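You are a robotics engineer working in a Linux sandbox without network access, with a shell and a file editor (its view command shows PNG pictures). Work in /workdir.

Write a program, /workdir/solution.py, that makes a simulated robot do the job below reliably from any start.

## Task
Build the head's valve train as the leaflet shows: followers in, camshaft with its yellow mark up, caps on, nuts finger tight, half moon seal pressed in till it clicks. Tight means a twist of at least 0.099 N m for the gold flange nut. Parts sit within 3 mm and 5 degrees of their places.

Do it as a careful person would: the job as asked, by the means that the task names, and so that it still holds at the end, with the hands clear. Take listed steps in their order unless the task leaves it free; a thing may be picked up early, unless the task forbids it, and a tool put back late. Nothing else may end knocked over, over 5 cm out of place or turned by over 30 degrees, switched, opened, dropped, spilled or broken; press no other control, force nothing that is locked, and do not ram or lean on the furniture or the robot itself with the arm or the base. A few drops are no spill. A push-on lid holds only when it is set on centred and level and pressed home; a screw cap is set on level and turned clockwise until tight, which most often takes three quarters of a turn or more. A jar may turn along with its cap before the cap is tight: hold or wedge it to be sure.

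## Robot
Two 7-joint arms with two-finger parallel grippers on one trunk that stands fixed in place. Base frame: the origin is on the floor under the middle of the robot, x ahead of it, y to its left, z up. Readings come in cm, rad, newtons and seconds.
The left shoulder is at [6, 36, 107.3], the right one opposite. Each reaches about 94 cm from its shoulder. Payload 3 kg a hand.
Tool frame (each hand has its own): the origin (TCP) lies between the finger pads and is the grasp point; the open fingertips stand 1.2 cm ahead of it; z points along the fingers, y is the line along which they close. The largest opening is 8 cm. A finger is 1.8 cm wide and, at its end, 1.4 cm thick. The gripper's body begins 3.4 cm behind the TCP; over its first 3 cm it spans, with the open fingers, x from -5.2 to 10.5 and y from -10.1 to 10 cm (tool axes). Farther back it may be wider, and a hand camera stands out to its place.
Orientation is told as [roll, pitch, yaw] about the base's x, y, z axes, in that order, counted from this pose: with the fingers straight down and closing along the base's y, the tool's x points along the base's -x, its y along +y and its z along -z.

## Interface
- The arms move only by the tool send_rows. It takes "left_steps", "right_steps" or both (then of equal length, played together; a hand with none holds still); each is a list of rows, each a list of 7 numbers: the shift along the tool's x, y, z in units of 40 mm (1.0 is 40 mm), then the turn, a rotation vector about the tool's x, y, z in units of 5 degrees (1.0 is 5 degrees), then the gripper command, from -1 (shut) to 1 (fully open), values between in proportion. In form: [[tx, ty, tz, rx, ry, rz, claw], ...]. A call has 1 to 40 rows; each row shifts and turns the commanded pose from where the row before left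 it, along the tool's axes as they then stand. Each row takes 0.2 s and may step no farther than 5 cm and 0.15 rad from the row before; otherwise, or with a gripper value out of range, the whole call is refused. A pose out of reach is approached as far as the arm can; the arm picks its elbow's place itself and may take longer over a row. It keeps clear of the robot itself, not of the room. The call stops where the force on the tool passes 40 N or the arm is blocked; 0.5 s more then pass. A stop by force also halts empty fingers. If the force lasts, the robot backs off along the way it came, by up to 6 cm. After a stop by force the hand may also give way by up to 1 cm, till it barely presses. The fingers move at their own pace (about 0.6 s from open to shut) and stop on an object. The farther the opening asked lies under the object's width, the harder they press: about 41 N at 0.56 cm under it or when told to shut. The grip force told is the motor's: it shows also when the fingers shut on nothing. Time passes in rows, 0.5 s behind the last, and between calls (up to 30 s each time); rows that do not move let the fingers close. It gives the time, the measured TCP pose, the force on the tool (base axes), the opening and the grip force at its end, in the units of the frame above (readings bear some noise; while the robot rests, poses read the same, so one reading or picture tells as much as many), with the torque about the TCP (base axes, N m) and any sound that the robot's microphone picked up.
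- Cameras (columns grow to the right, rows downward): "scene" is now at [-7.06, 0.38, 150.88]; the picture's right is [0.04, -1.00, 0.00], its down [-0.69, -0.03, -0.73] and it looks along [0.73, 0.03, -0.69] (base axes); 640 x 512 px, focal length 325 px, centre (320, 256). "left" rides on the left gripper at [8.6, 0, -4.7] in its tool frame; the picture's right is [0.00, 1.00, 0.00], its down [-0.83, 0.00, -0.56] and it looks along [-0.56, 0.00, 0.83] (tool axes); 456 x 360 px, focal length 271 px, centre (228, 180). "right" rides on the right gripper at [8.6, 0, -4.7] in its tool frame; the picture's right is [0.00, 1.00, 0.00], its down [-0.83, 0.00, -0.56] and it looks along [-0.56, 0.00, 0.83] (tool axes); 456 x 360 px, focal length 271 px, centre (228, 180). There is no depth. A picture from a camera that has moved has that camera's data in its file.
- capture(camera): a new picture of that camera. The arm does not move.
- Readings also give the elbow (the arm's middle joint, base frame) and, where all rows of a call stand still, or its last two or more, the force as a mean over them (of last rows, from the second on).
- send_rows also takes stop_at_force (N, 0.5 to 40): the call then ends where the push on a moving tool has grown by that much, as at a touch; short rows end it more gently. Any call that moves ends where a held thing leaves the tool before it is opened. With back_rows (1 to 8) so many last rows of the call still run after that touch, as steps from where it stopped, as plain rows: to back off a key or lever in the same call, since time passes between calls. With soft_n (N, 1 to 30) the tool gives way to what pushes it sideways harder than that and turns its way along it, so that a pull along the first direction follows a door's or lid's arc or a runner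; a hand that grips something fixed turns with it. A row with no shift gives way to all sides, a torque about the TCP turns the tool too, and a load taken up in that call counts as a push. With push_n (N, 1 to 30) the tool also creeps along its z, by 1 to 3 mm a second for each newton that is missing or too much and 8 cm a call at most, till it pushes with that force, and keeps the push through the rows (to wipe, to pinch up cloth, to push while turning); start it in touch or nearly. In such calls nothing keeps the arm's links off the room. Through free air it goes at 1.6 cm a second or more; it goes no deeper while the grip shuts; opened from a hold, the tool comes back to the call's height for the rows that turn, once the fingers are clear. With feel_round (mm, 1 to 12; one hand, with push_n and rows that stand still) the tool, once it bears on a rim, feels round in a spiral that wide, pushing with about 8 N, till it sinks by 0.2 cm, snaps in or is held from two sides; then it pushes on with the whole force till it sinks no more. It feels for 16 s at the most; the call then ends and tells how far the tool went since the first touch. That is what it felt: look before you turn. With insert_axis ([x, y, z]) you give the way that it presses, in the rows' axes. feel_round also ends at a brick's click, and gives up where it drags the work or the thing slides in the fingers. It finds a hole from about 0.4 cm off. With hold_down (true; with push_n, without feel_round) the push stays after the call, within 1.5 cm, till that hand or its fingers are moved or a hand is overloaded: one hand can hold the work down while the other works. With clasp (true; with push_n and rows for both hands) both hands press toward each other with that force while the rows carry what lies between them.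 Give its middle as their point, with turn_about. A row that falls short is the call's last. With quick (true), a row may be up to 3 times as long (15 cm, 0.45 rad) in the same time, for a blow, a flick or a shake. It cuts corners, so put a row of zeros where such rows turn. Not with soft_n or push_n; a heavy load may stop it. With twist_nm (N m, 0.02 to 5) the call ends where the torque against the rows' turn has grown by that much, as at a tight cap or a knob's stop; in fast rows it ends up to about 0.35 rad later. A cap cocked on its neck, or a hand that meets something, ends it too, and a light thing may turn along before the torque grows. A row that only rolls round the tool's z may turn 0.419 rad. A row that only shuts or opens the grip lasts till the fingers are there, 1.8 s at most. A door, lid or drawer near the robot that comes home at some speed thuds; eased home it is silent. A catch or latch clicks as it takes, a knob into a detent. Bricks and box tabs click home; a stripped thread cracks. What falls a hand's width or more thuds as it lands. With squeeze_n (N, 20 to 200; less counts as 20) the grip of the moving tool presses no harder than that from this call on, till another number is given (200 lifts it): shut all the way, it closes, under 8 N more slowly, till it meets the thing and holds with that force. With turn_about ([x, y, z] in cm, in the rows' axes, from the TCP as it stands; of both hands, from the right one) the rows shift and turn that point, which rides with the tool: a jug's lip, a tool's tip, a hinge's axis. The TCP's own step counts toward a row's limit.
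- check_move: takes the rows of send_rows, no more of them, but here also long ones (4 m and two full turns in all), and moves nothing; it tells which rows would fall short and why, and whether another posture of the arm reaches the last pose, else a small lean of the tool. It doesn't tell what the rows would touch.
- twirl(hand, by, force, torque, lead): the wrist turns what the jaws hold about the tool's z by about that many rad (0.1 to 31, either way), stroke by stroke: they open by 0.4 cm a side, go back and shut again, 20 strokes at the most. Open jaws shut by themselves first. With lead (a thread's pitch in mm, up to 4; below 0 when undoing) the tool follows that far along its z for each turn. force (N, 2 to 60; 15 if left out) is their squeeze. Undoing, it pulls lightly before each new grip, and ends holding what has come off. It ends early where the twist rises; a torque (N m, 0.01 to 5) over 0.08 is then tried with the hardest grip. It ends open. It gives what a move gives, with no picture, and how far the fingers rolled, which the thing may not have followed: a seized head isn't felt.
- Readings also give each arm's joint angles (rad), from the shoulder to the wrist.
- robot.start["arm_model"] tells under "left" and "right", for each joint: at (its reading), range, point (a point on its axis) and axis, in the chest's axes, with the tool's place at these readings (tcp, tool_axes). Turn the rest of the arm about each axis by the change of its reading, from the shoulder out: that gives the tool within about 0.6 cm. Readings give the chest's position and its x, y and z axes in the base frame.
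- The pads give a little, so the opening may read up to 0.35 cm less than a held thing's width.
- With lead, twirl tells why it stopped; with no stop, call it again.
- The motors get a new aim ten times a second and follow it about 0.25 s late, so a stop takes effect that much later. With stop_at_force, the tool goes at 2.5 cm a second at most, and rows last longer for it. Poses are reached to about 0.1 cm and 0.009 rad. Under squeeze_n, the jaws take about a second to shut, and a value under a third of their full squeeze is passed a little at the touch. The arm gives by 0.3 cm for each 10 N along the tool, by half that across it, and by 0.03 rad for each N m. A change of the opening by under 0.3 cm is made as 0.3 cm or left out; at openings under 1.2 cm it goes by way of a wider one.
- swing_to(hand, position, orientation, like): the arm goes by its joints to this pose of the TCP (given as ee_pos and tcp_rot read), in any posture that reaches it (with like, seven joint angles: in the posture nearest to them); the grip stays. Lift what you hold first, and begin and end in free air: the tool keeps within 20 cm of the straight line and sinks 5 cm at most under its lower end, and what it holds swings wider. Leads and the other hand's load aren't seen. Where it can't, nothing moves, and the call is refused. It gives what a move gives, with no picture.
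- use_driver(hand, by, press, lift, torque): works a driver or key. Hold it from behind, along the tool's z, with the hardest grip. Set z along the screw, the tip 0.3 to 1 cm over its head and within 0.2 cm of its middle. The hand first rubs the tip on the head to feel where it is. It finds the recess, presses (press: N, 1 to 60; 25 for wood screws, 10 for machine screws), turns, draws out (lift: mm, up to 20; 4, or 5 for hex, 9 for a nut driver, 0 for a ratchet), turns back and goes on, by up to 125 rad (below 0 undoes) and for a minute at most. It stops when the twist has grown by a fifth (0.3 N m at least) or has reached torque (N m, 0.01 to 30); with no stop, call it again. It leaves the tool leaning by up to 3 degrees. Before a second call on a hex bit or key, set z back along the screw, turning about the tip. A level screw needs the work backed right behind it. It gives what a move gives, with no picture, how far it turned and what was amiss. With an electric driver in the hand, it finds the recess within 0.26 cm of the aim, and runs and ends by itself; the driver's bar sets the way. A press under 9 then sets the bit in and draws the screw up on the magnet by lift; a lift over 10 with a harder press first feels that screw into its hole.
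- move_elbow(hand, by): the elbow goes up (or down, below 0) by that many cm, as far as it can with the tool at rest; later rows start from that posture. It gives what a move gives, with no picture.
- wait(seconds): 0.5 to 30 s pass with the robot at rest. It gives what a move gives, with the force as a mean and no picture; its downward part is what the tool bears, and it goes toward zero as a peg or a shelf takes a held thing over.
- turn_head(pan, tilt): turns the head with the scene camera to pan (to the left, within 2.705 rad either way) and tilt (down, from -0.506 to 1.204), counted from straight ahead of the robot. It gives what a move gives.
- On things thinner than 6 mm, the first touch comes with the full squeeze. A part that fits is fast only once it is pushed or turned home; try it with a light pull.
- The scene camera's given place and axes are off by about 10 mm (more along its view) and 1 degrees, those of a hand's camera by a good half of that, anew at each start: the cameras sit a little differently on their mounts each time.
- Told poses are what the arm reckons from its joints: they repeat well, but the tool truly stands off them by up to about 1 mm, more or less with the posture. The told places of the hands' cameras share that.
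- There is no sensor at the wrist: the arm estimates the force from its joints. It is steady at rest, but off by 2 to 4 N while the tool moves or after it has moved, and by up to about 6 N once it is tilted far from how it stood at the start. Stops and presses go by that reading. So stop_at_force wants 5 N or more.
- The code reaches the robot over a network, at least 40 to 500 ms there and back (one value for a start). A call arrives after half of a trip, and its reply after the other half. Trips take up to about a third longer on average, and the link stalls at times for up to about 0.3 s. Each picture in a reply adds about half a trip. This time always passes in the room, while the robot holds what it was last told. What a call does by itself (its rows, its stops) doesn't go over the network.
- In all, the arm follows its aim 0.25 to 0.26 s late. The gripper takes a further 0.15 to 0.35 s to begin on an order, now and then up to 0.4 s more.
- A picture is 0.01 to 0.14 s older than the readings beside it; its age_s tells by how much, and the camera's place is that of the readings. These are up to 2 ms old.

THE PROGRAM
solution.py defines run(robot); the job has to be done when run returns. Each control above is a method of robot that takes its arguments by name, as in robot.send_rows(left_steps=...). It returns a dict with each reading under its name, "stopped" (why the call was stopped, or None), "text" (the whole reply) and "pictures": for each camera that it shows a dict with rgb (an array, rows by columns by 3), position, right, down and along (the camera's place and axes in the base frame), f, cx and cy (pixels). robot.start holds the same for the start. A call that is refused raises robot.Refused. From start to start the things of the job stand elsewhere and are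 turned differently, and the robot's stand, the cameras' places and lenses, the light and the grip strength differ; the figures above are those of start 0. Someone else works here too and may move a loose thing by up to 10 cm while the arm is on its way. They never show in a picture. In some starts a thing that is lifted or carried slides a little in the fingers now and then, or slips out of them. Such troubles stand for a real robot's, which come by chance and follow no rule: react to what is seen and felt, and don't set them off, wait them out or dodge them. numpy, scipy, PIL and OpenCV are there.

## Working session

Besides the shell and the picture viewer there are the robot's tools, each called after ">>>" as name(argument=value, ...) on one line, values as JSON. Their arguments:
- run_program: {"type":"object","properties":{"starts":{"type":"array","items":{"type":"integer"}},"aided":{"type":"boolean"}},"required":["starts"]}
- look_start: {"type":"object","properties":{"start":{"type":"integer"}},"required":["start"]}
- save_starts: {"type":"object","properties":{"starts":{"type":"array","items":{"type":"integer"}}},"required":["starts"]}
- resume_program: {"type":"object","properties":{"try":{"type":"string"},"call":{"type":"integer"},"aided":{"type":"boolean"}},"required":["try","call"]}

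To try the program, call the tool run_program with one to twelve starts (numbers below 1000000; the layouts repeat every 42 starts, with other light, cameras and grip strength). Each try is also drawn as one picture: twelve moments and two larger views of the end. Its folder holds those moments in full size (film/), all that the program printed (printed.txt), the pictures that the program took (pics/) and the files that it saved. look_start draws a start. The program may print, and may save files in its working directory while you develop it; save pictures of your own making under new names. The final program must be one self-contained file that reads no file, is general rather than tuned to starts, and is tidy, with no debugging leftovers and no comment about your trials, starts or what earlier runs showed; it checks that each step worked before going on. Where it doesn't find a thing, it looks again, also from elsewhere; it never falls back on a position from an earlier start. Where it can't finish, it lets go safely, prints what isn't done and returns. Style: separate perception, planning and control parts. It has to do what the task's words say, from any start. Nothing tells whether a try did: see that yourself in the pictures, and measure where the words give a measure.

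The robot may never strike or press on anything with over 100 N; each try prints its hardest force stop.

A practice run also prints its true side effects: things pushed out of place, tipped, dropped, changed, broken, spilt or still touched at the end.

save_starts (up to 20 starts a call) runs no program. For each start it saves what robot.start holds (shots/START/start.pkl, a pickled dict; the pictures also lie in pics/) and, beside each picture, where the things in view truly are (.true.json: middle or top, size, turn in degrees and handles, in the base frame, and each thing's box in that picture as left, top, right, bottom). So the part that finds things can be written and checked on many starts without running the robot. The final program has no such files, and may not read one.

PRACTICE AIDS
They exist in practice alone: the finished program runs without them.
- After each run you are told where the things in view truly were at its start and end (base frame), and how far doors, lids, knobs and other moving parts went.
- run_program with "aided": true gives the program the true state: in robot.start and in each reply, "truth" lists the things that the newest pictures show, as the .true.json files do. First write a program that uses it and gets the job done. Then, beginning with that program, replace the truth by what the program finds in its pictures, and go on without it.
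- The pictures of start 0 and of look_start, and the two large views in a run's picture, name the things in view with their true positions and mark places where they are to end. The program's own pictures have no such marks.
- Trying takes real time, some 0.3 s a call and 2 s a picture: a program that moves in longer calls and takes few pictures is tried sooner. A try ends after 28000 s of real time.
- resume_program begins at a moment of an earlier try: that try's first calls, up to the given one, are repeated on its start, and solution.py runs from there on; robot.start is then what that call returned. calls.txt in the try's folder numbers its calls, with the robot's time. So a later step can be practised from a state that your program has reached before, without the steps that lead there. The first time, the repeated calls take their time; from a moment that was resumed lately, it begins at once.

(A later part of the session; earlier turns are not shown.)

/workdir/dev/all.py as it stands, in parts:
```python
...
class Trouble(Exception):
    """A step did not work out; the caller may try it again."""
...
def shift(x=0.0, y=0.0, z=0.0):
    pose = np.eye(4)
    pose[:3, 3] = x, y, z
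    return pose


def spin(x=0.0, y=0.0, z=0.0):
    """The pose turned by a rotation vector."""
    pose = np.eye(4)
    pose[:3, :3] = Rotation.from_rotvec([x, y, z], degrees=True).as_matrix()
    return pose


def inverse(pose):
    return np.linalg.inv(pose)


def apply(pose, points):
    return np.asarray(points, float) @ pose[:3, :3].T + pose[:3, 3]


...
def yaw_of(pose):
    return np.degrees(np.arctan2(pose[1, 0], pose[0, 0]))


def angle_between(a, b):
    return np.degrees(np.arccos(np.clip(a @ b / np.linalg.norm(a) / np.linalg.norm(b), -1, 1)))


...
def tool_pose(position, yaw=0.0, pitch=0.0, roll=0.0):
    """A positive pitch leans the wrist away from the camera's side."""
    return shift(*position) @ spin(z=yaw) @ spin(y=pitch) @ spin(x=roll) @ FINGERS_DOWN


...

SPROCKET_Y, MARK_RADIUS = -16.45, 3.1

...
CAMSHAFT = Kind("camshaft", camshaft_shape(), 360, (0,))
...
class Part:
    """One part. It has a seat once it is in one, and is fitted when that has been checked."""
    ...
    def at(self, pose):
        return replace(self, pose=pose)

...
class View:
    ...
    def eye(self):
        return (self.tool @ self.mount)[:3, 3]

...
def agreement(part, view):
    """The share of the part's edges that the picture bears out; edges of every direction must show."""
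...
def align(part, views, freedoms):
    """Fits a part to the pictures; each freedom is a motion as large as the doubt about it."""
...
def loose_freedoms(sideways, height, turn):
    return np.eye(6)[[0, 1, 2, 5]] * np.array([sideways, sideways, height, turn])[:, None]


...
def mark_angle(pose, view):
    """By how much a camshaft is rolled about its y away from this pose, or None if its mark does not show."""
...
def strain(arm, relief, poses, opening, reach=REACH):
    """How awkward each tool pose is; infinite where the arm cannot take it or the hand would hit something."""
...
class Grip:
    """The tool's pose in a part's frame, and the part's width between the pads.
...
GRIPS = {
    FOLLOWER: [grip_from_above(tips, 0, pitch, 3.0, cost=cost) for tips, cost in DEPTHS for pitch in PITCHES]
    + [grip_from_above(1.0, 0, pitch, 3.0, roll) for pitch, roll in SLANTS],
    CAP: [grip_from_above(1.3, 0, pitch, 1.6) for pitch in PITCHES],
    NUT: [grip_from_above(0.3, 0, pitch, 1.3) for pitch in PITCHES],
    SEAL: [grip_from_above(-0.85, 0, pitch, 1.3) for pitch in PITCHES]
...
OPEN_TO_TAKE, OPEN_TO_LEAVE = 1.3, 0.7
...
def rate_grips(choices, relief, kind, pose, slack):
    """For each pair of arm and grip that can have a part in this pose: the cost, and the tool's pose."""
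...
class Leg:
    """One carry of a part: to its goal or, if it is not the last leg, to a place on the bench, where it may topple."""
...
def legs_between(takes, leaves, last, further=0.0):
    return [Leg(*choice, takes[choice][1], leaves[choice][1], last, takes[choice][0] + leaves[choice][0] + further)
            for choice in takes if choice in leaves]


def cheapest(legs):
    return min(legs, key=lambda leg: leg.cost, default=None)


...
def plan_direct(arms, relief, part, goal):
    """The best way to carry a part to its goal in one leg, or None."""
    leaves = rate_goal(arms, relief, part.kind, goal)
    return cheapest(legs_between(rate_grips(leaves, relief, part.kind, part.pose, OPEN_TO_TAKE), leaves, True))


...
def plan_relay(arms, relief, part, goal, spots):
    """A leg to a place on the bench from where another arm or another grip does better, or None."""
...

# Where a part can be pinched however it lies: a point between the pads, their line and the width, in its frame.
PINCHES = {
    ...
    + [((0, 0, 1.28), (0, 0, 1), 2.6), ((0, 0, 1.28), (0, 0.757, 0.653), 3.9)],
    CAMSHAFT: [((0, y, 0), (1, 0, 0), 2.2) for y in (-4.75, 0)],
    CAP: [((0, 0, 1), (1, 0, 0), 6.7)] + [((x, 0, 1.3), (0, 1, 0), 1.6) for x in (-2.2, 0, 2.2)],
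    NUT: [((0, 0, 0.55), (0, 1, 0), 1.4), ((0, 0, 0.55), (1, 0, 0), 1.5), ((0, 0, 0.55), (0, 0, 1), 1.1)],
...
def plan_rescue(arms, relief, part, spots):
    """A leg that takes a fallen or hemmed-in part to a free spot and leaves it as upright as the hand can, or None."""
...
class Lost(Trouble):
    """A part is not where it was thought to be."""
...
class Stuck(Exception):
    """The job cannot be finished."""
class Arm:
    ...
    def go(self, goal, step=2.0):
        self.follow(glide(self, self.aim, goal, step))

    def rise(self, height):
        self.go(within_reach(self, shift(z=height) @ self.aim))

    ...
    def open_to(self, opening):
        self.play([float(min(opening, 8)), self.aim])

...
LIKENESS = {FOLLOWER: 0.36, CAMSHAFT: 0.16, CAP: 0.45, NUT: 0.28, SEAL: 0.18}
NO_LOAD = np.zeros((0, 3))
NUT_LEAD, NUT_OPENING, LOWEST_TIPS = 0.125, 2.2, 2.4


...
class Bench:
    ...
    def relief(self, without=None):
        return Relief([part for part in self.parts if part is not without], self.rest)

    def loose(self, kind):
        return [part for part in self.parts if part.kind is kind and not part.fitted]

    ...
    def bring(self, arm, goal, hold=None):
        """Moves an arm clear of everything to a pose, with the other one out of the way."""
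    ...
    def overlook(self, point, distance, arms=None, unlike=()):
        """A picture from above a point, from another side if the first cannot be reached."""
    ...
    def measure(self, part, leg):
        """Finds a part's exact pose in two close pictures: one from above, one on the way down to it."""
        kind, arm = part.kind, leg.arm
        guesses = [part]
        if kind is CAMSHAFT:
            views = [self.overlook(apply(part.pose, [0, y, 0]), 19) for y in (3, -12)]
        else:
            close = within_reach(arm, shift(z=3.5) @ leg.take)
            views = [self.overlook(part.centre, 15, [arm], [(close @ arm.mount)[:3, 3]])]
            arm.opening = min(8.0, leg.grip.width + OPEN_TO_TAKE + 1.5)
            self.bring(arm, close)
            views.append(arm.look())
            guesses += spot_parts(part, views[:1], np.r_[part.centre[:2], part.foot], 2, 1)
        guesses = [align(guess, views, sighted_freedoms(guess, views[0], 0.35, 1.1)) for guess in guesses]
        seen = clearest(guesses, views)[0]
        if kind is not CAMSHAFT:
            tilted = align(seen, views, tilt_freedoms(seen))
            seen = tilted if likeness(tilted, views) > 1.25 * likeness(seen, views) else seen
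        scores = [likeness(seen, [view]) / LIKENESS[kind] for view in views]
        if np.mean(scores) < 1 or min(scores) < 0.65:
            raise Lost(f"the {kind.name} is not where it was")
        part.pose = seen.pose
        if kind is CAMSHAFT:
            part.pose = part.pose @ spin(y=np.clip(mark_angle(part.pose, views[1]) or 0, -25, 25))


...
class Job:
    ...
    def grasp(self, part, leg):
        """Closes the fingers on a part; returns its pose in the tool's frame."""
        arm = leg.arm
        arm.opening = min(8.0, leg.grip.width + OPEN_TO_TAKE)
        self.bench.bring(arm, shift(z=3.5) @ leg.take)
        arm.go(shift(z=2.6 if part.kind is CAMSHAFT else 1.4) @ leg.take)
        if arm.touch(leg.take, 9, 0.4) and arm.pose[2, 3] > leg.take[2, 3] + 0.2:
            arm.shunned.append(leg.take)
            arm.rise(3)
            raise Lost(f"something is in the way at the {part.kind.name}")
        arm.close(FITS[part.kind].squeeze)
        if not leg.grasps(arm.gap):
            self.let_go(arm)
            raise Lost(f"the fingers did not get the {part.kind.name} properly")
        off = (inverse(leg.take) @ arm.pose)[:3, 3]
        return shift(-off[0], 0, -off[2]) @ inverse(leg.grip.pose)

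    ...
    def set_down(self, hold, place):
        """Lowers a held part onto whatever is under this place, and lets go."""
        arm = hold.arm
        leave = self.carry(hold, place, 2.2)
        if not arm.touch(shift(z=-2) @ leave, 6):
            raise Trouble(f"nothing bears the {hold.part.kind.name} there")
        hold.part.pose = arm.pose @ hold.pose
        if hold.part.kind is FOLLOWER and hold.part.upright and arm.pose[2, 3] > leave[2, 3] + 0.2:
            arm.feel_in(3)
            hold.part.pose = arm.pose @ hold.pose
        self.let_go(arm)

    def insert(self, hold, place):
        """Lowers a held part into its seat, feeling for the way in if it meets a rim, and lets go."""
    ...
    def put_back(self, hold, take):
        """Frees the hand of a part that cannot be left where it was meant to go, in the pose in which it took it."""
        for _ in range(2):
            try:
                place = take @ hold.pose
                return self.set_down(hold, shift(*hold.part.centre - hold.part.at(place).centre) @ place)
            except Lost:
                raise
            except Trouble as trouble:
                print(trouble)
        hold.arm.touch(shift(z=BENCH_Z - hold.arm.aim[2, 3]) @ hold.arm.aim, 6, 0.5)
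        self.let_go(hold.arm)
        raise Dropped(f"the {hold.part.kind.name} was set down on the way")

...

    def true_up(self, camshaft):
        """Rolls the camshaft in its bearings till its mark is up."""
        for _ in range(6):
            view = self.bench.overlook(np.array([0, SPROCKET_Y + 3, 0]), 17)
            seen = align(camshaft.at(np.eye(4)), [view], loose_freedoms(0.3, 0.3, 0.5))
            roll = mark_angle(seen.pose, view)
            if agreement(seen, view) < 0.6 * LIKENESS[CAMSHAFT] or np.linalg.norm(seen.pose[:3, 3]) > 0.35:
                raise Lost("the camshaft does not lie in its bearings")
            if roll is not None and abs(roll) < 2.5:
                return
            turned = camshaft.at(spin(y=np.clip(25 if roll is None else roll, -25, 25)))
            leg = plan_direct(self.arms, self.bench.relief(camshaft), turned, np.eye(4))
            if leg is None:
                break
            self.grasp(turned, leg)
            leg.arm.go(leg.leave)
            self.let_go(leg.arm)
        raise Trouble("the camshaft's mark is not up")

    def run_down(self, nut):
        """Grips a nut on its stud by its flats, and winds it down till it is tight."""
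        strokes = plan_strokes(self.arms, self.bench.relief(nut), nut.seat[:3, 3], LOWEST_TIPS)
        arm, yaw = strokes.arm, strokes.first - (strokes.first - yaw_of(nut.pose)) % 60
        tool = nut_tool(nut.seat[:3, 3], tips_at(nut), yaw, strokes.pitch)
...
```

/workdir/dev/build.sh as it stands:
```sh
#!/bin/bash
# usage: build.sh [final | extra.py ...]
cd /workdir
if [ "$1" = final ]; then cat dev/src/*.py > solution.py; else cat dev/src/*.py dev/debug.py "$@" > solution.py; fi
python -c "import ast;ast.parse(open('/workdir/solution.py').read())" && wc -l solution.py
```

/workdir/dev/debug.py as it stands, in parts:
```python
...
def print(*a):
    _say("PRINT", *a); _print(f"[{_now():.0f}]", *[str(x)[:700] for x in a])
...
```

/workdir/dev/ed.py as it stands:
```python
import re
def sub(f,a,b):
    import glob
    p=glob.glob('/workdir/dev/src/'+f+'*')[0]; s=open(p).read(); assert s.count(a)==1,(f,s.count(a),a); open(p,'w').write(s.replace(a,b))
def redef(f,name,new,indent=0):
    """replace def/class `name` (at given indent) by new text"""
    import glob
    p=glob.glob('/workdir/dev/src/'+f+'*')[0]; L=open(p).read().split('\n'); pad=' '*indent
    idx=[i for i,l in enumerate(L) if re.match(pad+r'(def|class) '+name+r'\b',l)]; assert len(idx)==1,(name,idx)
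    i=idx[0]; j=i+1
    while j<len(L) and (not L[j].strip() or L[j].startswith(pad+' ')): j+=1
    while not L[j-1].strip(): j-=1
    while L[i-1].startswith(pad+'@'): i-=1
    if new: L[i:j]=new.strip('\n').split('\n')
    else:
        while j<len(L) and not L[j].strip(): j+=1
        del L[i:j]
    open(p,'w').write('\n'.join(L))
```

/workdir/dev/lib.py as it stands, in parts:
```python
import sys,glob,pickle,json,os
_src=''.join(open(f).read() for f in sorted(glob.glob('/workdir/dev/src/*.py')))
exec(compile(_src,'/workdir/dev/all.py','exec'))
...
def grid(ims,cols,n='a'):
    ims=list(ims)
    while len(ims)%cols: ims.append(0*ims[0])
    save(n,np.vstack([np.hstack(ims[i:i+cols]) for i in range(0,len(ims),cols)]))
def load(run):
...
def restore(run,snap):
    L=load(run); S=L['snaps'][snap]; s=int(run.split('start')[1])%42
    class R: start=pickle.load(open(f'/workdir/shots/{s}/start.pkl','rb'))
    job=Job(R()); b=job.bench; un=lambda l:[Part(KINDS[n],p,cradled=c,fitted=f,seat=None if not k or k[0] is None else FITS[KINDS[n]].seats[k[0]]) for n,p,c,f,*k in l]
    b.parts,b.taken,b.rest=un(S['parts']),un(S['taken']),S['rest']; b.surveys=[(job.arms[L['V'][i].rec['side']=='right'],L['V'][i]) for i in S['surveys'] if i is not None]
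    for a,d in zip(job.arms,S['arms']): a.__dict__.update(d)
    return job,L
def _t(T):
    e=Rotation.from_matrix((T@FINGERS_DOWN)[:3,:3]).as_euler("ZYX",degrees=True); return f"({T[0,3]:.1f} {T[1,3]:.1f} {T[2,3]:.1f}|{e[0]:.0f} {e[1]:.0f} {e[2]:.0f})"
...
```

View /workdir/view/a.png

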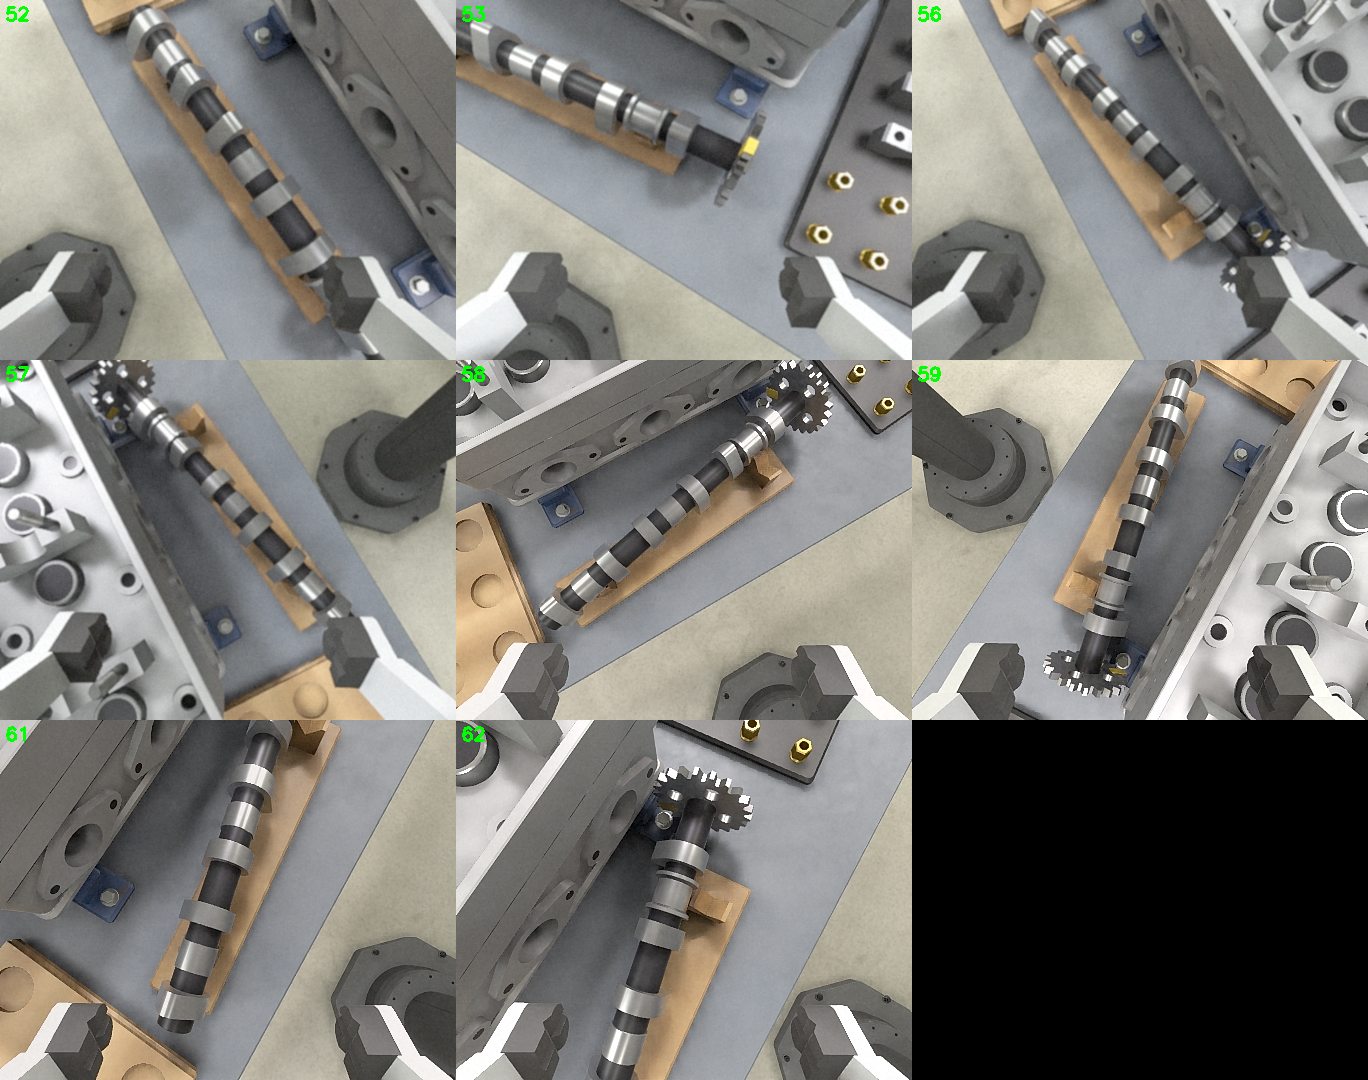

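```bash
cd /workdir && cp -r dev/src dev/src_034 && cat > /tmp/e.py <<'EOF'
import sys; sys.path.insert(0,'/workdir/dev')
from ed import *
sub('a_','''def angle_between(a, b):''','''def roll_of(pose):
    """How far a pose is turned about its own y from having its z on top."""
    return np.degrees(np.arctan2(-pose[2, 0], pose[2, 2]))


def angle_between(a, b):''')
sub('e_','''    CAMSHAFT: [((0, y, 0), (1, 0, 0), 2.2) for y in (-4.75, 0)],
''','')
sub('e_','''# Where a part can be pinched however it lies''','''def plan_to_rest(arms, relief, camshaft, rest):
    """A leg that lays the camshaft on its rest, with its mark as near the top as the hand can roll it, or None."""
    choices = list(itertools.product(arms, GRIPS[CAMSHAFT]))
    takes, leaves = (rate_grips(choices, relief, CAMSHAFT, pose @ spin(y=-roll_of(pose)), OPEN_TO_TAKE)
                     for pose in (camshaft.pose, rest))
    legs = []
    for ((arm, grip), (cost, take)), ((other, _), (further, leave)) in itertools.product(takes.items(), leaves.items()):
        held = replace(grip, pose=inverse(camshaft.pose) @ take)
        place = leave @ inverse(held.pose)
        if other is arm and place[:3, 1] @ rest[:3, 1] > 0:
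            legs.append(Leg(arm, held, take, leave, False, cost + further + abs(roll_of(place)) / 8))
    return cheapest(legs)


# Where a part can be pinched however it lies''')
sub('g_','''            part.pose = part.pose @ spin(y=np.clip(mark_angle(part.pose, views[1]) or 0, -25, 25))
''','''            part.pose = self.rolled(part.pose, views[1])

    def rolled(self, pose, view):
        """A camshaft's pose with its z through the mark; a mark that shows from no side is taken to be low down."""
        views = [view]
        while (roll := mark_angle(pose, views[-1])) is None:
            if len(views) == 3:
                return pose @ spin(y=135 - roll_of(pose))
            views.append(self.overlook(apply(pose, [0, SPROCKET_Y, 0]), 17, unlike=[each.eye for each in views]))
        return pose @ spin(y=roll)
''')
redef('g_','plan','''
    def legs(self, parts, goal):
        """Pairs of a part and its next leg toward the goal, or None: the direct legs and, as needed, roundabout ones."""
        bench, arms, kind = self.bench, self.arms, parts[0].kind
        ready = [part for part in parts if part.upright and (kind is not CAMSHAFT or abs(roll_of(part.pose)) < MOST_ROLL)]
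        options = [(part, plan_direct(arms, bench.relief(part), part, goal)) for part in ready]
        if kind is CAMSHAFT:
            if bench.rest is None or any(leg for _, leg in options):
                return options
            return [(part, plan_to_rest(arms, bench.relief(part), part, bench.rest)) for part in parts]
        if ready and not any(leg and leg.cost < 4 for _, leg in options):
            spots = bench.spots(kind)
            options += [(part, plan_relay(arms, bench.relief(part), part, goal, spots)) for part in ready]
        if not any(leg for _, leg in options):
            spots = bench.spots(kind, rough=True)
            options = [(part, plan_rescue(arms, bench.relief(part), part, spots)) for part in parts]
        return options

    def plan(self, parts, goal):
        """The part that gets to the goal most easily, and its next leg."""
        options = [(part, leg) for part, leg in self.legs(parts, goal) if leg]
        if not options:
            self.part = parts[0]
            raise Lost(f"no way to bring the {self.part.kind.name} to its place")
        return min(options, key=lambda option: option[1].cost + (0 if option[1].last else 1))
''',4)
sub('g_','''        self.bench.bring(arm, shift(z=3.5) @ leg.take)
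        arm.go(shift(z=2.6 if part.kind is CAMSHAFT else 1.4) @ leg.take)
''','''        near = leg.take @ shift(z=-2.8) if part.kind is CAMSHAFT else shift(z=1.4) @ leg.take
        self.bench.bring(arm, shift(z=2.1) @ near)
        arm.go(near)
''')
sub('g_','''            arm.rise(3)
            raise Lost(f"something is in the way''','''            arm.go(near)
            arm.rise(2)
            raise Lost(f"something is in the way''')
redef('g_','let_go','''
    def let_go(self, arm, part):
        arm.open_to(arm.gap + OPEN_TO_LEAVE + 0.1)
        if part.kind is CAMSHAFT:
            arm.go(arm.aim @ shift(z=-2), 1.0)
        arm.rise(4.5)
''',4)
sub('g_','''            self.let_go(arm)
            raise Lost(f"the fingers did not''','''            self.let_go(arm, part)
            raise Lost(f"the fingers did not''')
sub('g_','''            hold.part.pose = arm.pose @ hold.pose
        self.let_go(arm)
''','''            hold.part.pose = arm.pose @ hold.pose
        self.let_go(arm, hold.part)
''')
sub('g_','''                self.let_go(arm)
                return
''','''                self.let_go(arm, part)
                return
''')
sub('g_','''self.let_go(hold.arm)''','''self.let_go(hold.arm, hold.part)''')
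redef('g_','true_up','''
    def true_up(self, camshaft):
        """Rolls the camshaft in its bearings till its mark is up; if it is too far round, it has to come out again."""
        for _ in range(6):
            view = self.bench.overlook(np.array([0, SPROCKET_Y + 3, 0]), 17)
            seen = align(camshaft.at(np.eye(4)), [view], loose_freedoms(0.3, 0.3, 0.5))
            if agreement(seen, view) < 0.6 * LIKENESS[CAMSHAFT] or np.linalg.norm(seen.pose[:3, 3]) > 0.35:
                raise Lost("the camshaft does not lie in its bearings")
            roll = roll_of(self.bench.rolled(seen.pose, view))
            camshaft.pose = spin(y=roll)
            if abs(roll) < 2.5:
                return
            leg = plan_direct(self.arms, self.bench.relief(camshaft), camshaft, np.eye(4))
            if leg is None or abs(roll) > MOST_ROLL:
                break
            self.grasp(camshaft, leg)
            leg.arm.go(leg.leave)
            self.let_go(leg.arm, camshaft)
        if camshaft.fitted:
            raise Stuck("the camshaft has rolled under its caps")
        camshaft.seat = None
        raise Trouble("the camshaft's mark is not up")
''',4)
sub('g_','''NO_LOAD = np.zeros((0, 3))
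''','''NO_LOAD = np.zeros((0, 3))
MOST_ROLL = 25
''')
EOF
python /tmp/e.py && cat > /tmp/t.py <<'EOF'
exec(open('/workdir/dev/lib.py').read())
job,L=restore('034_start54',6); b=job.bench
c=b.loose(CAMSHAFT)[0]; rest=b.rest
for base in (shift(-14,2.7,-7.8)@spin(z=13.2), rest, np.eye(4)):
  for roll in (135,-120,60,-60,30,-30,20,-20):
    c.pose=base@spin(y=roll)
    try:
        p,leg=job.plan([c],np.eye(4))
        print(roll,leg.arm.side,_t(leg.take),_t(leg.leave),leg.last,round(leg.cost,1),'->',round(roll_of(leg.leave@inverse(leg.grip.pose))))
    except Trouble as t: print(roll,t)
EOF
python /tmp/t.py; grep -n "PRINT" runs/034_start68/log.txt | cut -c1-150 | head
```

```text
135 left (-13.1 -2.0 -7.5|-77 0 30) (-14.8 -2.8 -7.5|-84 -0 25) False 24.0 -> 140
-120 left (-13.1 -2.0 -7.5|-77 -0 30) (-14.8 -2.8 -7.5|-84 -0 25) False 20.9 -> -115
60 left (-13.1 -2.0 -7.5|-77 0 30) (-14.8 -2.8 -7.5|-84 -0 25) False 14.6 -> 65
-60 left (-13.1 -2.0 -7.5|-77 -0 30) (-14.8 -2.8 -7.5|-84 -0 25) False 13.4 -> -55
30 left (-13.1 -2.0 -7.5|-77 -0 30) (-14.8 -2.8 -7.5|-84 -0 25) False 10.9 -> 35
-30 left (-13.1 -2.0 -7.5|-77 -0 30) (-14.8 -2.8 -7.5|-84 -0 25) False 9.6 -> -25
20 left (-13.1 -2.0 -7.5|-77 -0 30) (-14.8 -2.8 -7.5|-84 -0 25) False 9.6 -> 25
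-20 right (-13.1 -2.0 -7.5|103 -0 -30) (-0.1 -4.8 0.3|90 0 -10) True 8.7 -> 0
135 left (-14.8 -2.8 -7.5|-84 -0 25) (-14.8 -2.8 -7.5|-84 -0 25) False 22.5 -> 135
-120 left (-14.8 -2.8 -7.5|-84 -0 25) (-14.8 -2.8 -7.5|-84 -0 25) False 20.6 -> -120
60 left (-14.8 -2.8 -7.5|-84 0 25) (-14.8 -2.8 -7.5|-84 -0 25) False 13.1 -> 60
-60 left (-14.8 -2.8 -7.5|-84 -0 25) (-14.8 -2.8 -7.5|-84 -0 25) False 13.1 -> -60
30 left (-14.8 -2.8 -7.5|-84 0 25) (-14.8 -2.8 -7.5|-84 -0 25) False 9.4 -> 30
-30 left (-14.8 -2.8 -7.5|-84 -0 25) (-14.8 -2.8 -7.5|-84 -0 25) False 9.4 -> -30
20 left (-14.8 -2.8 -7.5|-84 0 25) (-14.8 -2.8 -7.5|-84 -0 25) False 8.1 -> 20
-20 right (-14.8 -2.8 -7.5|96 -0 -25) (-0.0 -4.8 0.3|90 -0 -5) True 6.0 -> 0
135 left (-0.1 -4.8 0.3|-90 -0 20) (-14.8 -2.8 -7.5|-84 -0 25) False 19.7 -> 130
-120 left (-0.1 -4.8 0.3|-90 -0 30) (-14.8 -2.8 -7.5|-84 -0 25) False 17.8 -> -115
60 left (-0.1 -4.8 0.3|-90 -0 20) (-14.8 -2.8 -7.5|-84 -0 25) False 10.3 -> 55
-60 left (-0.1 -4.8 0.3|-90 -0 30) (-14.8 -2.8 -7.5|-84 -0 25) False 10.3 -> -55
30 left (-0.1 -4.8 0.3|-90 -0 20) (-14.8 -2.8 -7.5|-84 -0 25) False 6.5 -> 25
-30 left (-0.1 -4.8 0.3|-90 -0 30) (-14.8 -2.8 -7.5|-84 -0 25) False 6.6 -> -25
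20 right (0.0 -4.7 0.3|90 -0 0) (-0.1 -4.8 0.3|90 -0 -20) True 1.1 -> 0
-20 right (-0.1 -4.7 0.3|90 -0 -25) (-0.0 -4.8 0.3|90 -0 -5) True 0.6 -> 0
406:[  769.5]    PRINT no way to bring the cap to its place
432:[  819.1]    PRINT no way to bring the cap to its place
629:[ 2096.7]    PRINT no way to bring the cap to its place
656:[ 2125.7]    PRINT no way to bring the cap to its place
851:[ 3330.7]  PRINT stopped: DEV: not recovered
852:[ 3367.5]  PRINT not done: 1 x cap
853:[ 3367.5]  PRINT not done: 6 x nut
854:[ 3367.5]  PRINT not done: 1 x seal
```

```bash
cd /workdir && for r in runs/03[34]_* runs/029_* runs/028_*; do echo -n "$(basename $r): "; grep -h "^\[.*\] *mark " $r/log.txt | head -4 | awk '{printf "%.1f ", $NF}'; grep -h -A12 "> measure camshaft" $r/log.txt | grep "< plan" | head -1 | sed 's/.*\[camshaft(\([^)]*\)).*take\(([^)]*)\) leave\(([^)]*)\).*/   measured \1/' ; echo; done | grep -v '^$' | cut -c1-150; cat dev/resume.py; sed -n 1,3p runs/034_start54/calls.txt; grep -n " 79[0-9]\.\| 80[0-9]\." runs/034_start54/calls.txt | cut -c1-140 | head -14
```

```text
033_start45: -3.5 -0.5 2.8 -1.8    measured -15.77 1.54 -7.83 | -9.0 3.0 0.0
033_start47: 1.8 10.0 -2.2    measured -16.17 1.15 -7.76 | -4.3 2.5 -0.0
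033_start48: -3.5 0.2 9.2 -1.5    measured -17.80 0.84 -7.77 | 1.0 2.8 0.0
033_start62: -0.3 4.8 -0.0    measured -14.67 1.65 -7.84 | -4.7 0.5 0.0
034_start44: -2.7 -0.5 1.5    measured -16.88 2.31 -7.83 | -0.3 2.8 0.0
034_start49: 2.0 9.8 -0.5    measured -15.48 -0.19 -7.81 | 3.0 1.8 0.0
034_start50: 10.0 -0.8 11.7 -3.2    measured -15.27 1.08 -7.81 | 0.7 3.3 0.0
034_start53: 0.2 -7.5 2.5 -0.5    measured -16.65 -0.19 -7.81 | 4.4 1.0 0.0
034_start54: 0.0 0.0 0.0 0.0    measured -15.09 1.97 -7.87 | 5.9 3.0 0.0
034_start56: 2.0 9.0 -1.0    measured -17.71 -0.35 -7.82 | -0.9 -1.0 0.0
034_start58: 1.8 7.3 0.5    measured -14.87 -0.12 -7.82 | -4.7 -0.8 0.0
034_start63: -3.0 0.2 10.0 -0.5    measured -16.16 0.99 -7.87 | 8.1 3.5 0.0
034_start65: 11.2 2.5 -1.0 -7.0    measured -15.19 2.54 -7.78 | 0.9 3.3 0.0
034_start68: 15.0 1.2    measured -14.09 2.41 -7.83 | 1.0 2.5 0.0
034_start70: 0.8 9.5 -1.7    measured -15.33 0.67 -7.81 | 1.3 0.2 0.0
034_start82: 0.7 1.0    measured -16.67 1.22 -7.75 | 6.0 2.8 0.0
029_start1: 9.0 -2.0    measured -14.74 2.20 -7.83 | 1.9 2.8 0.0
029_start14: -1.3    measured -17.73 -0.36 -7.83 | -0.7 -0.5 -0.0
029_start16: 
029_start20: 
029_start26: 19.8 16.8 2.8 -0.7    measured -14.07 2.44 -7.81 | 1.0 2.7 0.0
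029_start28: 7.5 -1.5    measured -15.28 0.68 -7.86 | 1.3 -0.2 0.0
029_start3: -0.0    measured -15.77 1.59 -7.75 | -9.0 2.7 0.0
029_start5: -0.0    measured -16.16 1.12 -7.83 | -4.2 2.0 0.0
029_start6: -6.3 1.7    measured -17.83 0.85 -7.78 | 0.9 3.3 -0.0
028_start1: 13.3 -4.0 -0.3    measured -14.76 2.24 -7.84 | 1.7 3.0 0.0
028_start14: -2.0    measured -17.74 -0.39 -7.79 | -0.8 3.0 0.0
028_start16:    measured -14.90 -0.01 -7.83 | -5.0 -1.2 -0.0
028_start20: -0.3    measured -14.70 1.60 -7.89 | -4.7 0.5 0.0
028_start21: -2.5 -0.0    measured -16.19 1.03 -7.79 | 7.9 3.3 0.0
028_start26: 
028_start3: 
028_start5: 12.7 12.2 -1.0    measured -16.13 1.17 -7.80 | -4.3 2.0 0.0
028_start6: -14.3 1.7    measured -17.83 0.77 -7.77 | 1.0 3.8 0.0
028_start7: 2.2    measured -15.48 -0.19 -7.78 | 3.1 2.5 0.0
"""python dev/resume.py RUN SNAP [count] [extra.py..] -> builds solution.py that goes on from that snapshot; prints the call number"""
exec(open('/workdir/dev/lib.py').read())
import base64,subprocess
L=load(sys.argv[1]); S=L['snaps'][int(sys.argv[2])]; count=int(sys.argv[3]) if len(sys.argv)>3 else 99
_b=restore(sys.argv[1],int(sys.argv[2]))[0].bench; S['spots']=bare_spots(_b.surveys[-6:],_b.relief()).astype(np.float32)[::3]
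open('/workdir/dev/x_resume.py','w').write(f'''
import base64 as _b64
_S = _pk.loads(_b64.b64decode({base64.b64encode(pickle.dumps(json.loads(json.dumps(S,default=lambda a:a.tolist())))).decode()!r}))
_K = {{k.name: k for k in FITS}}
bare_spots = lambda views, relief: np.array(_S["spots"])
def _build(self):
    b = self.bench; un = lambda l: [Part(_K[n], np.array(p), cradled=c, fitted=f) for n, p, c, f in l]
    b.parts, b.taken, b.rest = un(_S["parts"]), un(_S["taken"]), np.array(_S["rest"])
    self.done = [_K[n] for n in _S["done"]]
    for a, d in zip(self.arms, _S["arms"]):
        a.origin, a.mount, a.aim, a.opening, a.parked = np.array(d["origin"]), np.array(d["mount"]), np.array(d["aim"]), d["opening"], d["parked"]
    if "_first" in globals(): _first(self)
    for kind, seat in [(k, s) for k, f in FITS.items() for s in f.seats][len(self.done):][:{count}]:
        self.fit(kind, seat); self.done.append(kind)
Job.build = _build
''')
subprocess.run(['/workdir/dev/build.sh','dev/x_resume.py']+sys.argv[4:]); print('resume at call',S['call'],S['kind'])
1 2.0 s send_rows
2 5.0 s swing_to
3 6.8 s send_rows
291:291 791.5 s send_rows
292:292 791.6 s capture
293:293 795.0 s send_rows
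294:294 796.2 s send_rows
295:295 798.4 s send_rows
296:296 799.8 s send_rows
297:297 801.6 s send_rows
298:298 803.2 s send_rows
299:299 804.8 s send_rows
300:300 807.8 s send_rows
301:301 807.9 s capture
```

```bash
cd /workdir && cat > /tmp/t.py <<'EOF'
import pickle,glob
for d in sorted(glob.glob('/workdir/runs/034_*'))+sorted(glob.glob('/workdir/runs/033_*')):
    L=pickle.load(open(d+'/log.pkl','rb')); out=[];last=None
    for v in L['views']:
        for t in v['truth'] or []:
            if t['name']=='new camshaft':
                k=t.get('tilt')
                if k!=last: out.append(f"{v['time']:.0f}{v['ctx'][-1][:4] if v['ctx'] else ''}:{k}"); last=k
                end=v['time']
    print(d[-11:],' '.join(out[:16]),'end',round(end))
EOF
python /tmp/t.py
```

```text
034_start44 14find:0 606inse:2 622true:4 639true:1 end 2173
034_start49 15find:0 644inse:2 650inse:0 745meas:1 806meas:5 939true:6 967true:3 end 2203
034_start50 16find:0 651inse:16 657inse:7 683true:8 702true:2 847meas:4 904true:7 923true:4 941true:2 end 2325
034_start53 15find:0 636inse:1 717meas:2 776meas:5 829true:6 851true:1 869true:2 end 2025
034_start54 15find:0 562reco:119 672reco:120 792true:119 end 2072
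034_start56 16find:0 1124inse:1 1131inse:2 1145true:0 1213meas:1 1374meas:3 1430true:7 1453true:3 end 2686
034_start58 18find:0 1231inse:2 1314meas:4 1370meas:7 1446true:0 end 2405
034_start63 15find:0 592inse:3 635true:1 768meas:5 819true:7 836true:2 end 2148
034_start65 13find:0 583inse:3 611true:11 627true:1 786meas:6 838true:7 854true:2 end 2229
034_start68 15find:0 586inse:5 590inse:4 613true:12 629true:0 691meas:2 762meas:3 end 3331
034_start70 14find:0 769inse:1 786true:0 842meas:1 895meas:4 943true:7 963true:3 end 2077
034_start82 15find:0 578inse:6 582inse:2 594true:1 651meas:0 793meas:1 841true:0 end 1931
033_start45 14find:0 911inse:3 927true:4 943true:1 1165meas:0 1228true:2 end 2505
033_start47 13find:0 668inse:2 673inse:1 754meas:3 841meas:9 887true:7 903true:2 end 2706
033_start48 14find:0 2027fit:1 2035inse:3 2054true:4 2072true:0 2193meas:3 2246true:7 2268true:3 end 3439
033_start62 15find:0 846inse:1 851inse:0 1030true:4 1050true:0 end 2110
```

```bash
cd /workdir && cat > /tmp/v.py <<'EOF'
exec(open('/workdir/dev/lib.py').read())
ims=[]
for run in ('034_start49','034_start56','034_start50','034_start58','034_start63','034_start70'):
    L=load(run); V=L['V']
    idx=[i for i,r in enumerate(L['views']) if r['ctx'][-1:]==['true_up']]
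    for i in (idx[0],idx[-1]):
        v=V[i]; seen=align(Part(CAMSHAFT,np.eye(4)),[v],loose_freedoms(.3,.3,.5)); r=mark_angle(seen.pose,v)
        t=[t for t in v.truth if t['name']=='new camshaft'] if hasattr(v,'truth') else [t for t in v.rec['truth'] if t['name']=='new camshaft']
        c,p,s=v.plan(apply(seen.pose,[0,SPROCKET_Y,3.1]),2.2,60)
        im=(255*(np.clip(c,0,255)/255)**.8).astype(np.uint8).copy(); n=len(im)//2
        cv2.line(im,(n,0),(n,2*n),(255,0,0),1); cv2.line(im,(0,n),(2*n,n),(255,0,0),1)
        cv2.putText(im,f"{r:.1f} true {t[0]['tilt'] if t else '?'} eye {v.eye[0]:.0f} {v.eye[1]:.0f} {v.eye[2]:.0f}",(3,14),0,.45,(0,255,0),1)
        cv2.putText(im,f"{seen.pose[0,3]:.2f} {seen.pose[1,3]:.2f} {seen.pose[2,3]:.2f} {yaw_of(seen.pose):.2f}",(3,30),0,.45,(0,255,0),1); ims.append(im)
grid(ims,4)
EOF
python /tmp/v.py
```

```text
(no output)
```

View /workdir/view/a.png

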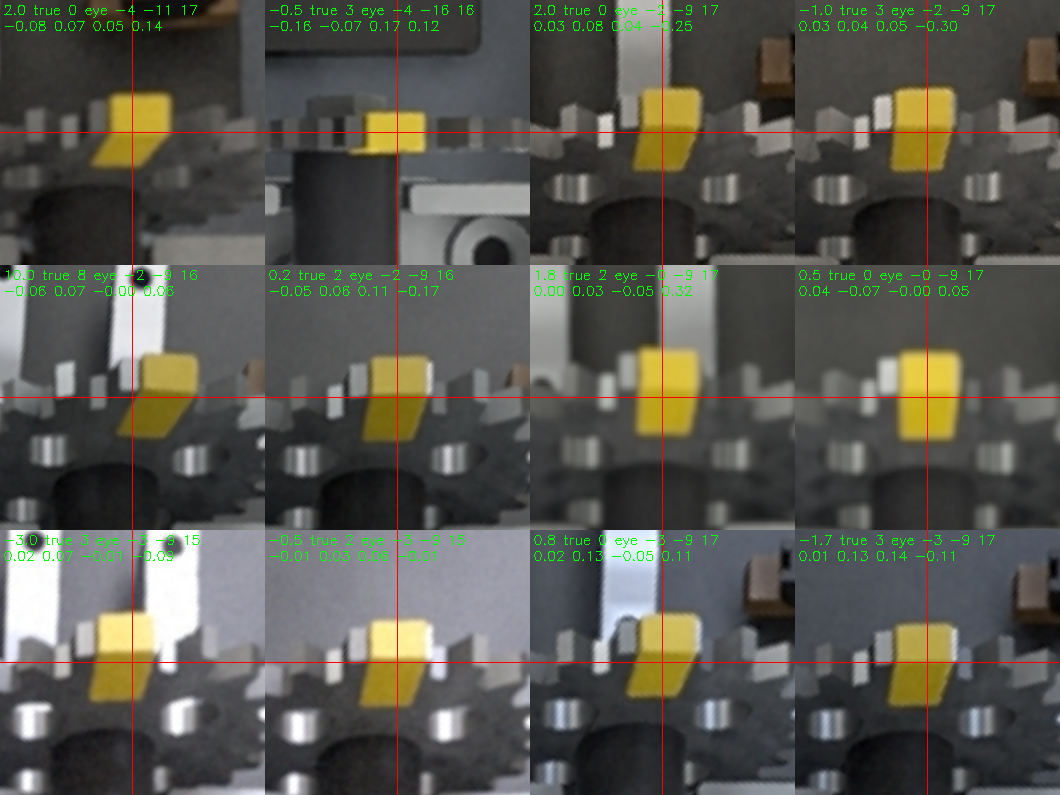

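```bash
cd /workdir && cat > /tmp/v.py <<'EOF'
exec(open('/workdir/dev/lib.py').read())
rows=[]
for d in sorted(glob.glob('/workdir/runs/03[34]_*')):
    run=os.path.basename(d); L=load(run); V=L['V']
    for i,r in enumerate(L['views']):
        if r['ctx'][-1:]==['true_up'] and '54' not in run:
            v=V[i]; t=[t for t in r['truth'] if t['name']=='new camshaft']
            if not t: continue
            seen=align(Part(CAMSHAFT,np.eye(4)),[v],loose_freedoms(.3,.3,.5)); o=[]
            for pose in (seen.pose,np.eye(4)):
              for MARK_RADIUS in (3.1,3.5,3.65,3.8):
                a=mark_angle(pose,v); o.append(np.nan if a is None else a)
            rows.append([t[0]['tilt'],*o])
R=np.array(rows); e=np.abs(R[:,1:])-R[:,:1]
e=e*np.sign(R[:,4:5]+1e-9)
print(len(R)); print(np.nanmean(e,0)); print(np.nanstd(e,0)); print(np.nanmax(np.abs(e),0)); print(np.isnan(e).sum(0))
EOF
python /tmp/v.py
```

```text
51
[ 0.995  0.185 -0.178 -0.597  1.03   0.109 -0.302 -0.647]
[1.296 0.792 0.689 0.721 1.288 0.913 0.922 1.036]
[4.75  2.    2.    2.5   5.    2.065 2.75  3.25 ]
[1 1 1 1 1 1 1 1]
```

```bash
cd /workdir && cat > /tmp/e.py <<'EOF'
import sys; sys.path.insert(0,'/workdir/dev')
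from ed import *
sub('a_','SPROCKET_Y, MARK_RADIUS = -16.45, 3.1','SPROCKET_Y, MARK_RADIUS = -16.45, 3.6')
sub('e_','''def plan_to_rest(''','''SPROCKET_GRIPS = [Grip(spin(y=lean) @ tool_pose((0, SPROCKET_Y, 3.2), yaw), 0.6, (lean / 30) ** 2)
                  for yaw in (0, 180) for lean in range(-60, 61, 5)]


def plan_roll(arms, relief, roll):
    """An arm, and the poses in which it pinches the sprocket and takes back as much of a roll as it can."""
    leaves = rate_grips(itertools.product(arms, SPROCKET_GRIPS), relief, CAMSHAFT, np.eye(4), OPEN_TO_TAKE)
    for turn in np.sign(roll) * np.arange(min(abs(roll), 100), 0, -5):
        leg = cheapest(legs_between(rate_grips(leaves, relief, CAMSHAFT, spin(y=turn), OPEN_TO_TAKE), leaves, True))
        if leg:
            return leg.arm, [spin(y=angle) @ leg.leave for angle in np.linspace(turn, 0, int(abs(turn) / 3) + 2)]
    raise Trouble("no arm can roll the camshaft")


def plan_to_rest(''')
EOF
python /tmp/e.py; cat > /tmp/t.py <<'EOF'
exec(open('/workdir/dev/lib.py').read())
for run,snap in (('034_start54',7-1),('034_start49',6),('034_start58',6),('034_start56',6),('034_start82',6),('033_start62',6)):
  job,L=restore(run,snap); b=job.bench
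  c=b.loose(CAMSHAFT)[0]
  for roll in (135,-135,4):
    arm,P=plan_roll(job.arms,b.relief(c),roll)
    print(run,roll,arm.side,_t(P[0]),_t(P[-1]),len(P),strain(arm,b.relief(c),np.array(P),1.9).max().round(1))
EOF
python /tmp/t.py
```

```text
Traceback (most recent call last):
  File "/tmp/e.py", line 3, in <module>
    sub('a_','SPROCKET_Y, MARK_RADIUS = -16.45, 3.1','SPROCKET_Y, MARK_RADIUS = -16.45, 3.6')
    ~~~^^^^^^^^^^^^^^^^^^^^^^^^^^^^^^^^^^^^^^^^^^^^^^^^^^^^^^^^^^^^^^^^^^^^^^^^^^^^^^^^^^^^^^
  File "/workdir/dev/ed.py", line 4, in sub
    p=glob.glob('/workdir/dev/src/'+f+'*')[0]; s=open(p).read(); assert s.count(a)==1,(f,s.count(a),a); open(p,'w').write(s.replace(a,b))
                                                                        ^^^^^^^^^^^^^
AssertionError: ('a_', 0, 'SPROCKET_Y, MARK_RADIUS = -16.45, 3.1')
Traceback (most recent call last):
  File "/tmp/t.py", line 6, in <module>
    arm,P=plan_roll(job.arms,b.relief(c),roll)
          ^^^^^^^^^
NameError: name 'plan_roll' is not defined. Did you mean: 'plan_look'?
```

```bash
cd /workdir && sed -i "s/sub('a_'/sub('b_'/" /tmp/e.py && python /tmp/e.py && python /tmp/t.py
```

```text
034_start54 135 right (0.6 -16.4 3.2|180 -10 0) (-2.5 -16.4 2.1|180 50 0) 22 12.0
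034_start54 -135 right (-2.5 -16.4 2.1|180 50 0) (0.6 -16.4 3.2|180 -10 0) 22 12.0
034_start54 4 right (0.2 -16.4 3.2|0 4 0) (0.0 -16.4 3.2|0 -0 0) 3 0.0
034_start49 135 right (-0.0 -16.4 3.2|180 -0 0) (-2.6 -16.4 1.8|180 55 -0) 20 12.0
034_start49 -135 right (-2.6 -16.4 1.8|180 55 -0) (0.0 -16.4 3.2|180 -0 0) 20 12.0
034_start49 4 right (-0.3 -16.4 3.2|0 -6 0) (-0.6 -16.4 3.2|0 -10 0) 3 0.0
034_start58 135 right (2.3 -16.4 2.3|0 45 0) (-2.1 -16.4 2.5|0 -40 0) 30 12.2
034_start58 -135 right (-2.1 -16.4 2.5|0 -40 0) (2.3 -16.4 2.3|0 45 0) 30 12.2
034_start58 4 right (0.2 -16.4 3.2|0 4 0) (0.0 -16.4 3.2|0 -0 0) 3 0.0
034_start56 135 right (0.6 -16.4 3.2|0 10 0) (-2.5 -16.4 2.1|0 -50 0) 22 13.3
034_start56 -135 right (-2.5 -16.4 2.1|0 -50 0) (0.6 -16.4 3.2|0 10 0) 22 13.3
034_start56 4 right (0.2 -16.4 3.2|0 4 0) (0.0 -16.4 3.2|0 -0 0) 3 0.0
034_start82 135 right (0.6 -16.4 3.2|0 10 0) (-2.5 -16.4 2.1|0 -50 0) 22 13.3
034_start82 -135 right (-2.5 -16.4 2.1|0 -50 0) (0.6 -16.4 3.2|0 10 0) 22 13.3
034_start82 4 right (0.2 -16.4 3.2|0 4 0) (0.0 -16.4 3.2|0 -0 0) 3 0.0
033_start62 135 right (0.6 -16.4 3.2|0 10 0) (-2.5 -16.4 2.1|0 -50 0) 22 13.5
033_start62 -135 right (-2.5 -16.4 2.1|0 -50 0) (0.6 -16.4 3.2|0 10 0) 22 13.5
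033_start62 4 right (0.2 -16.4 3.2|0 4 0) (0.0 -16.4 3.2|0 -0 0) 3 0.0
```

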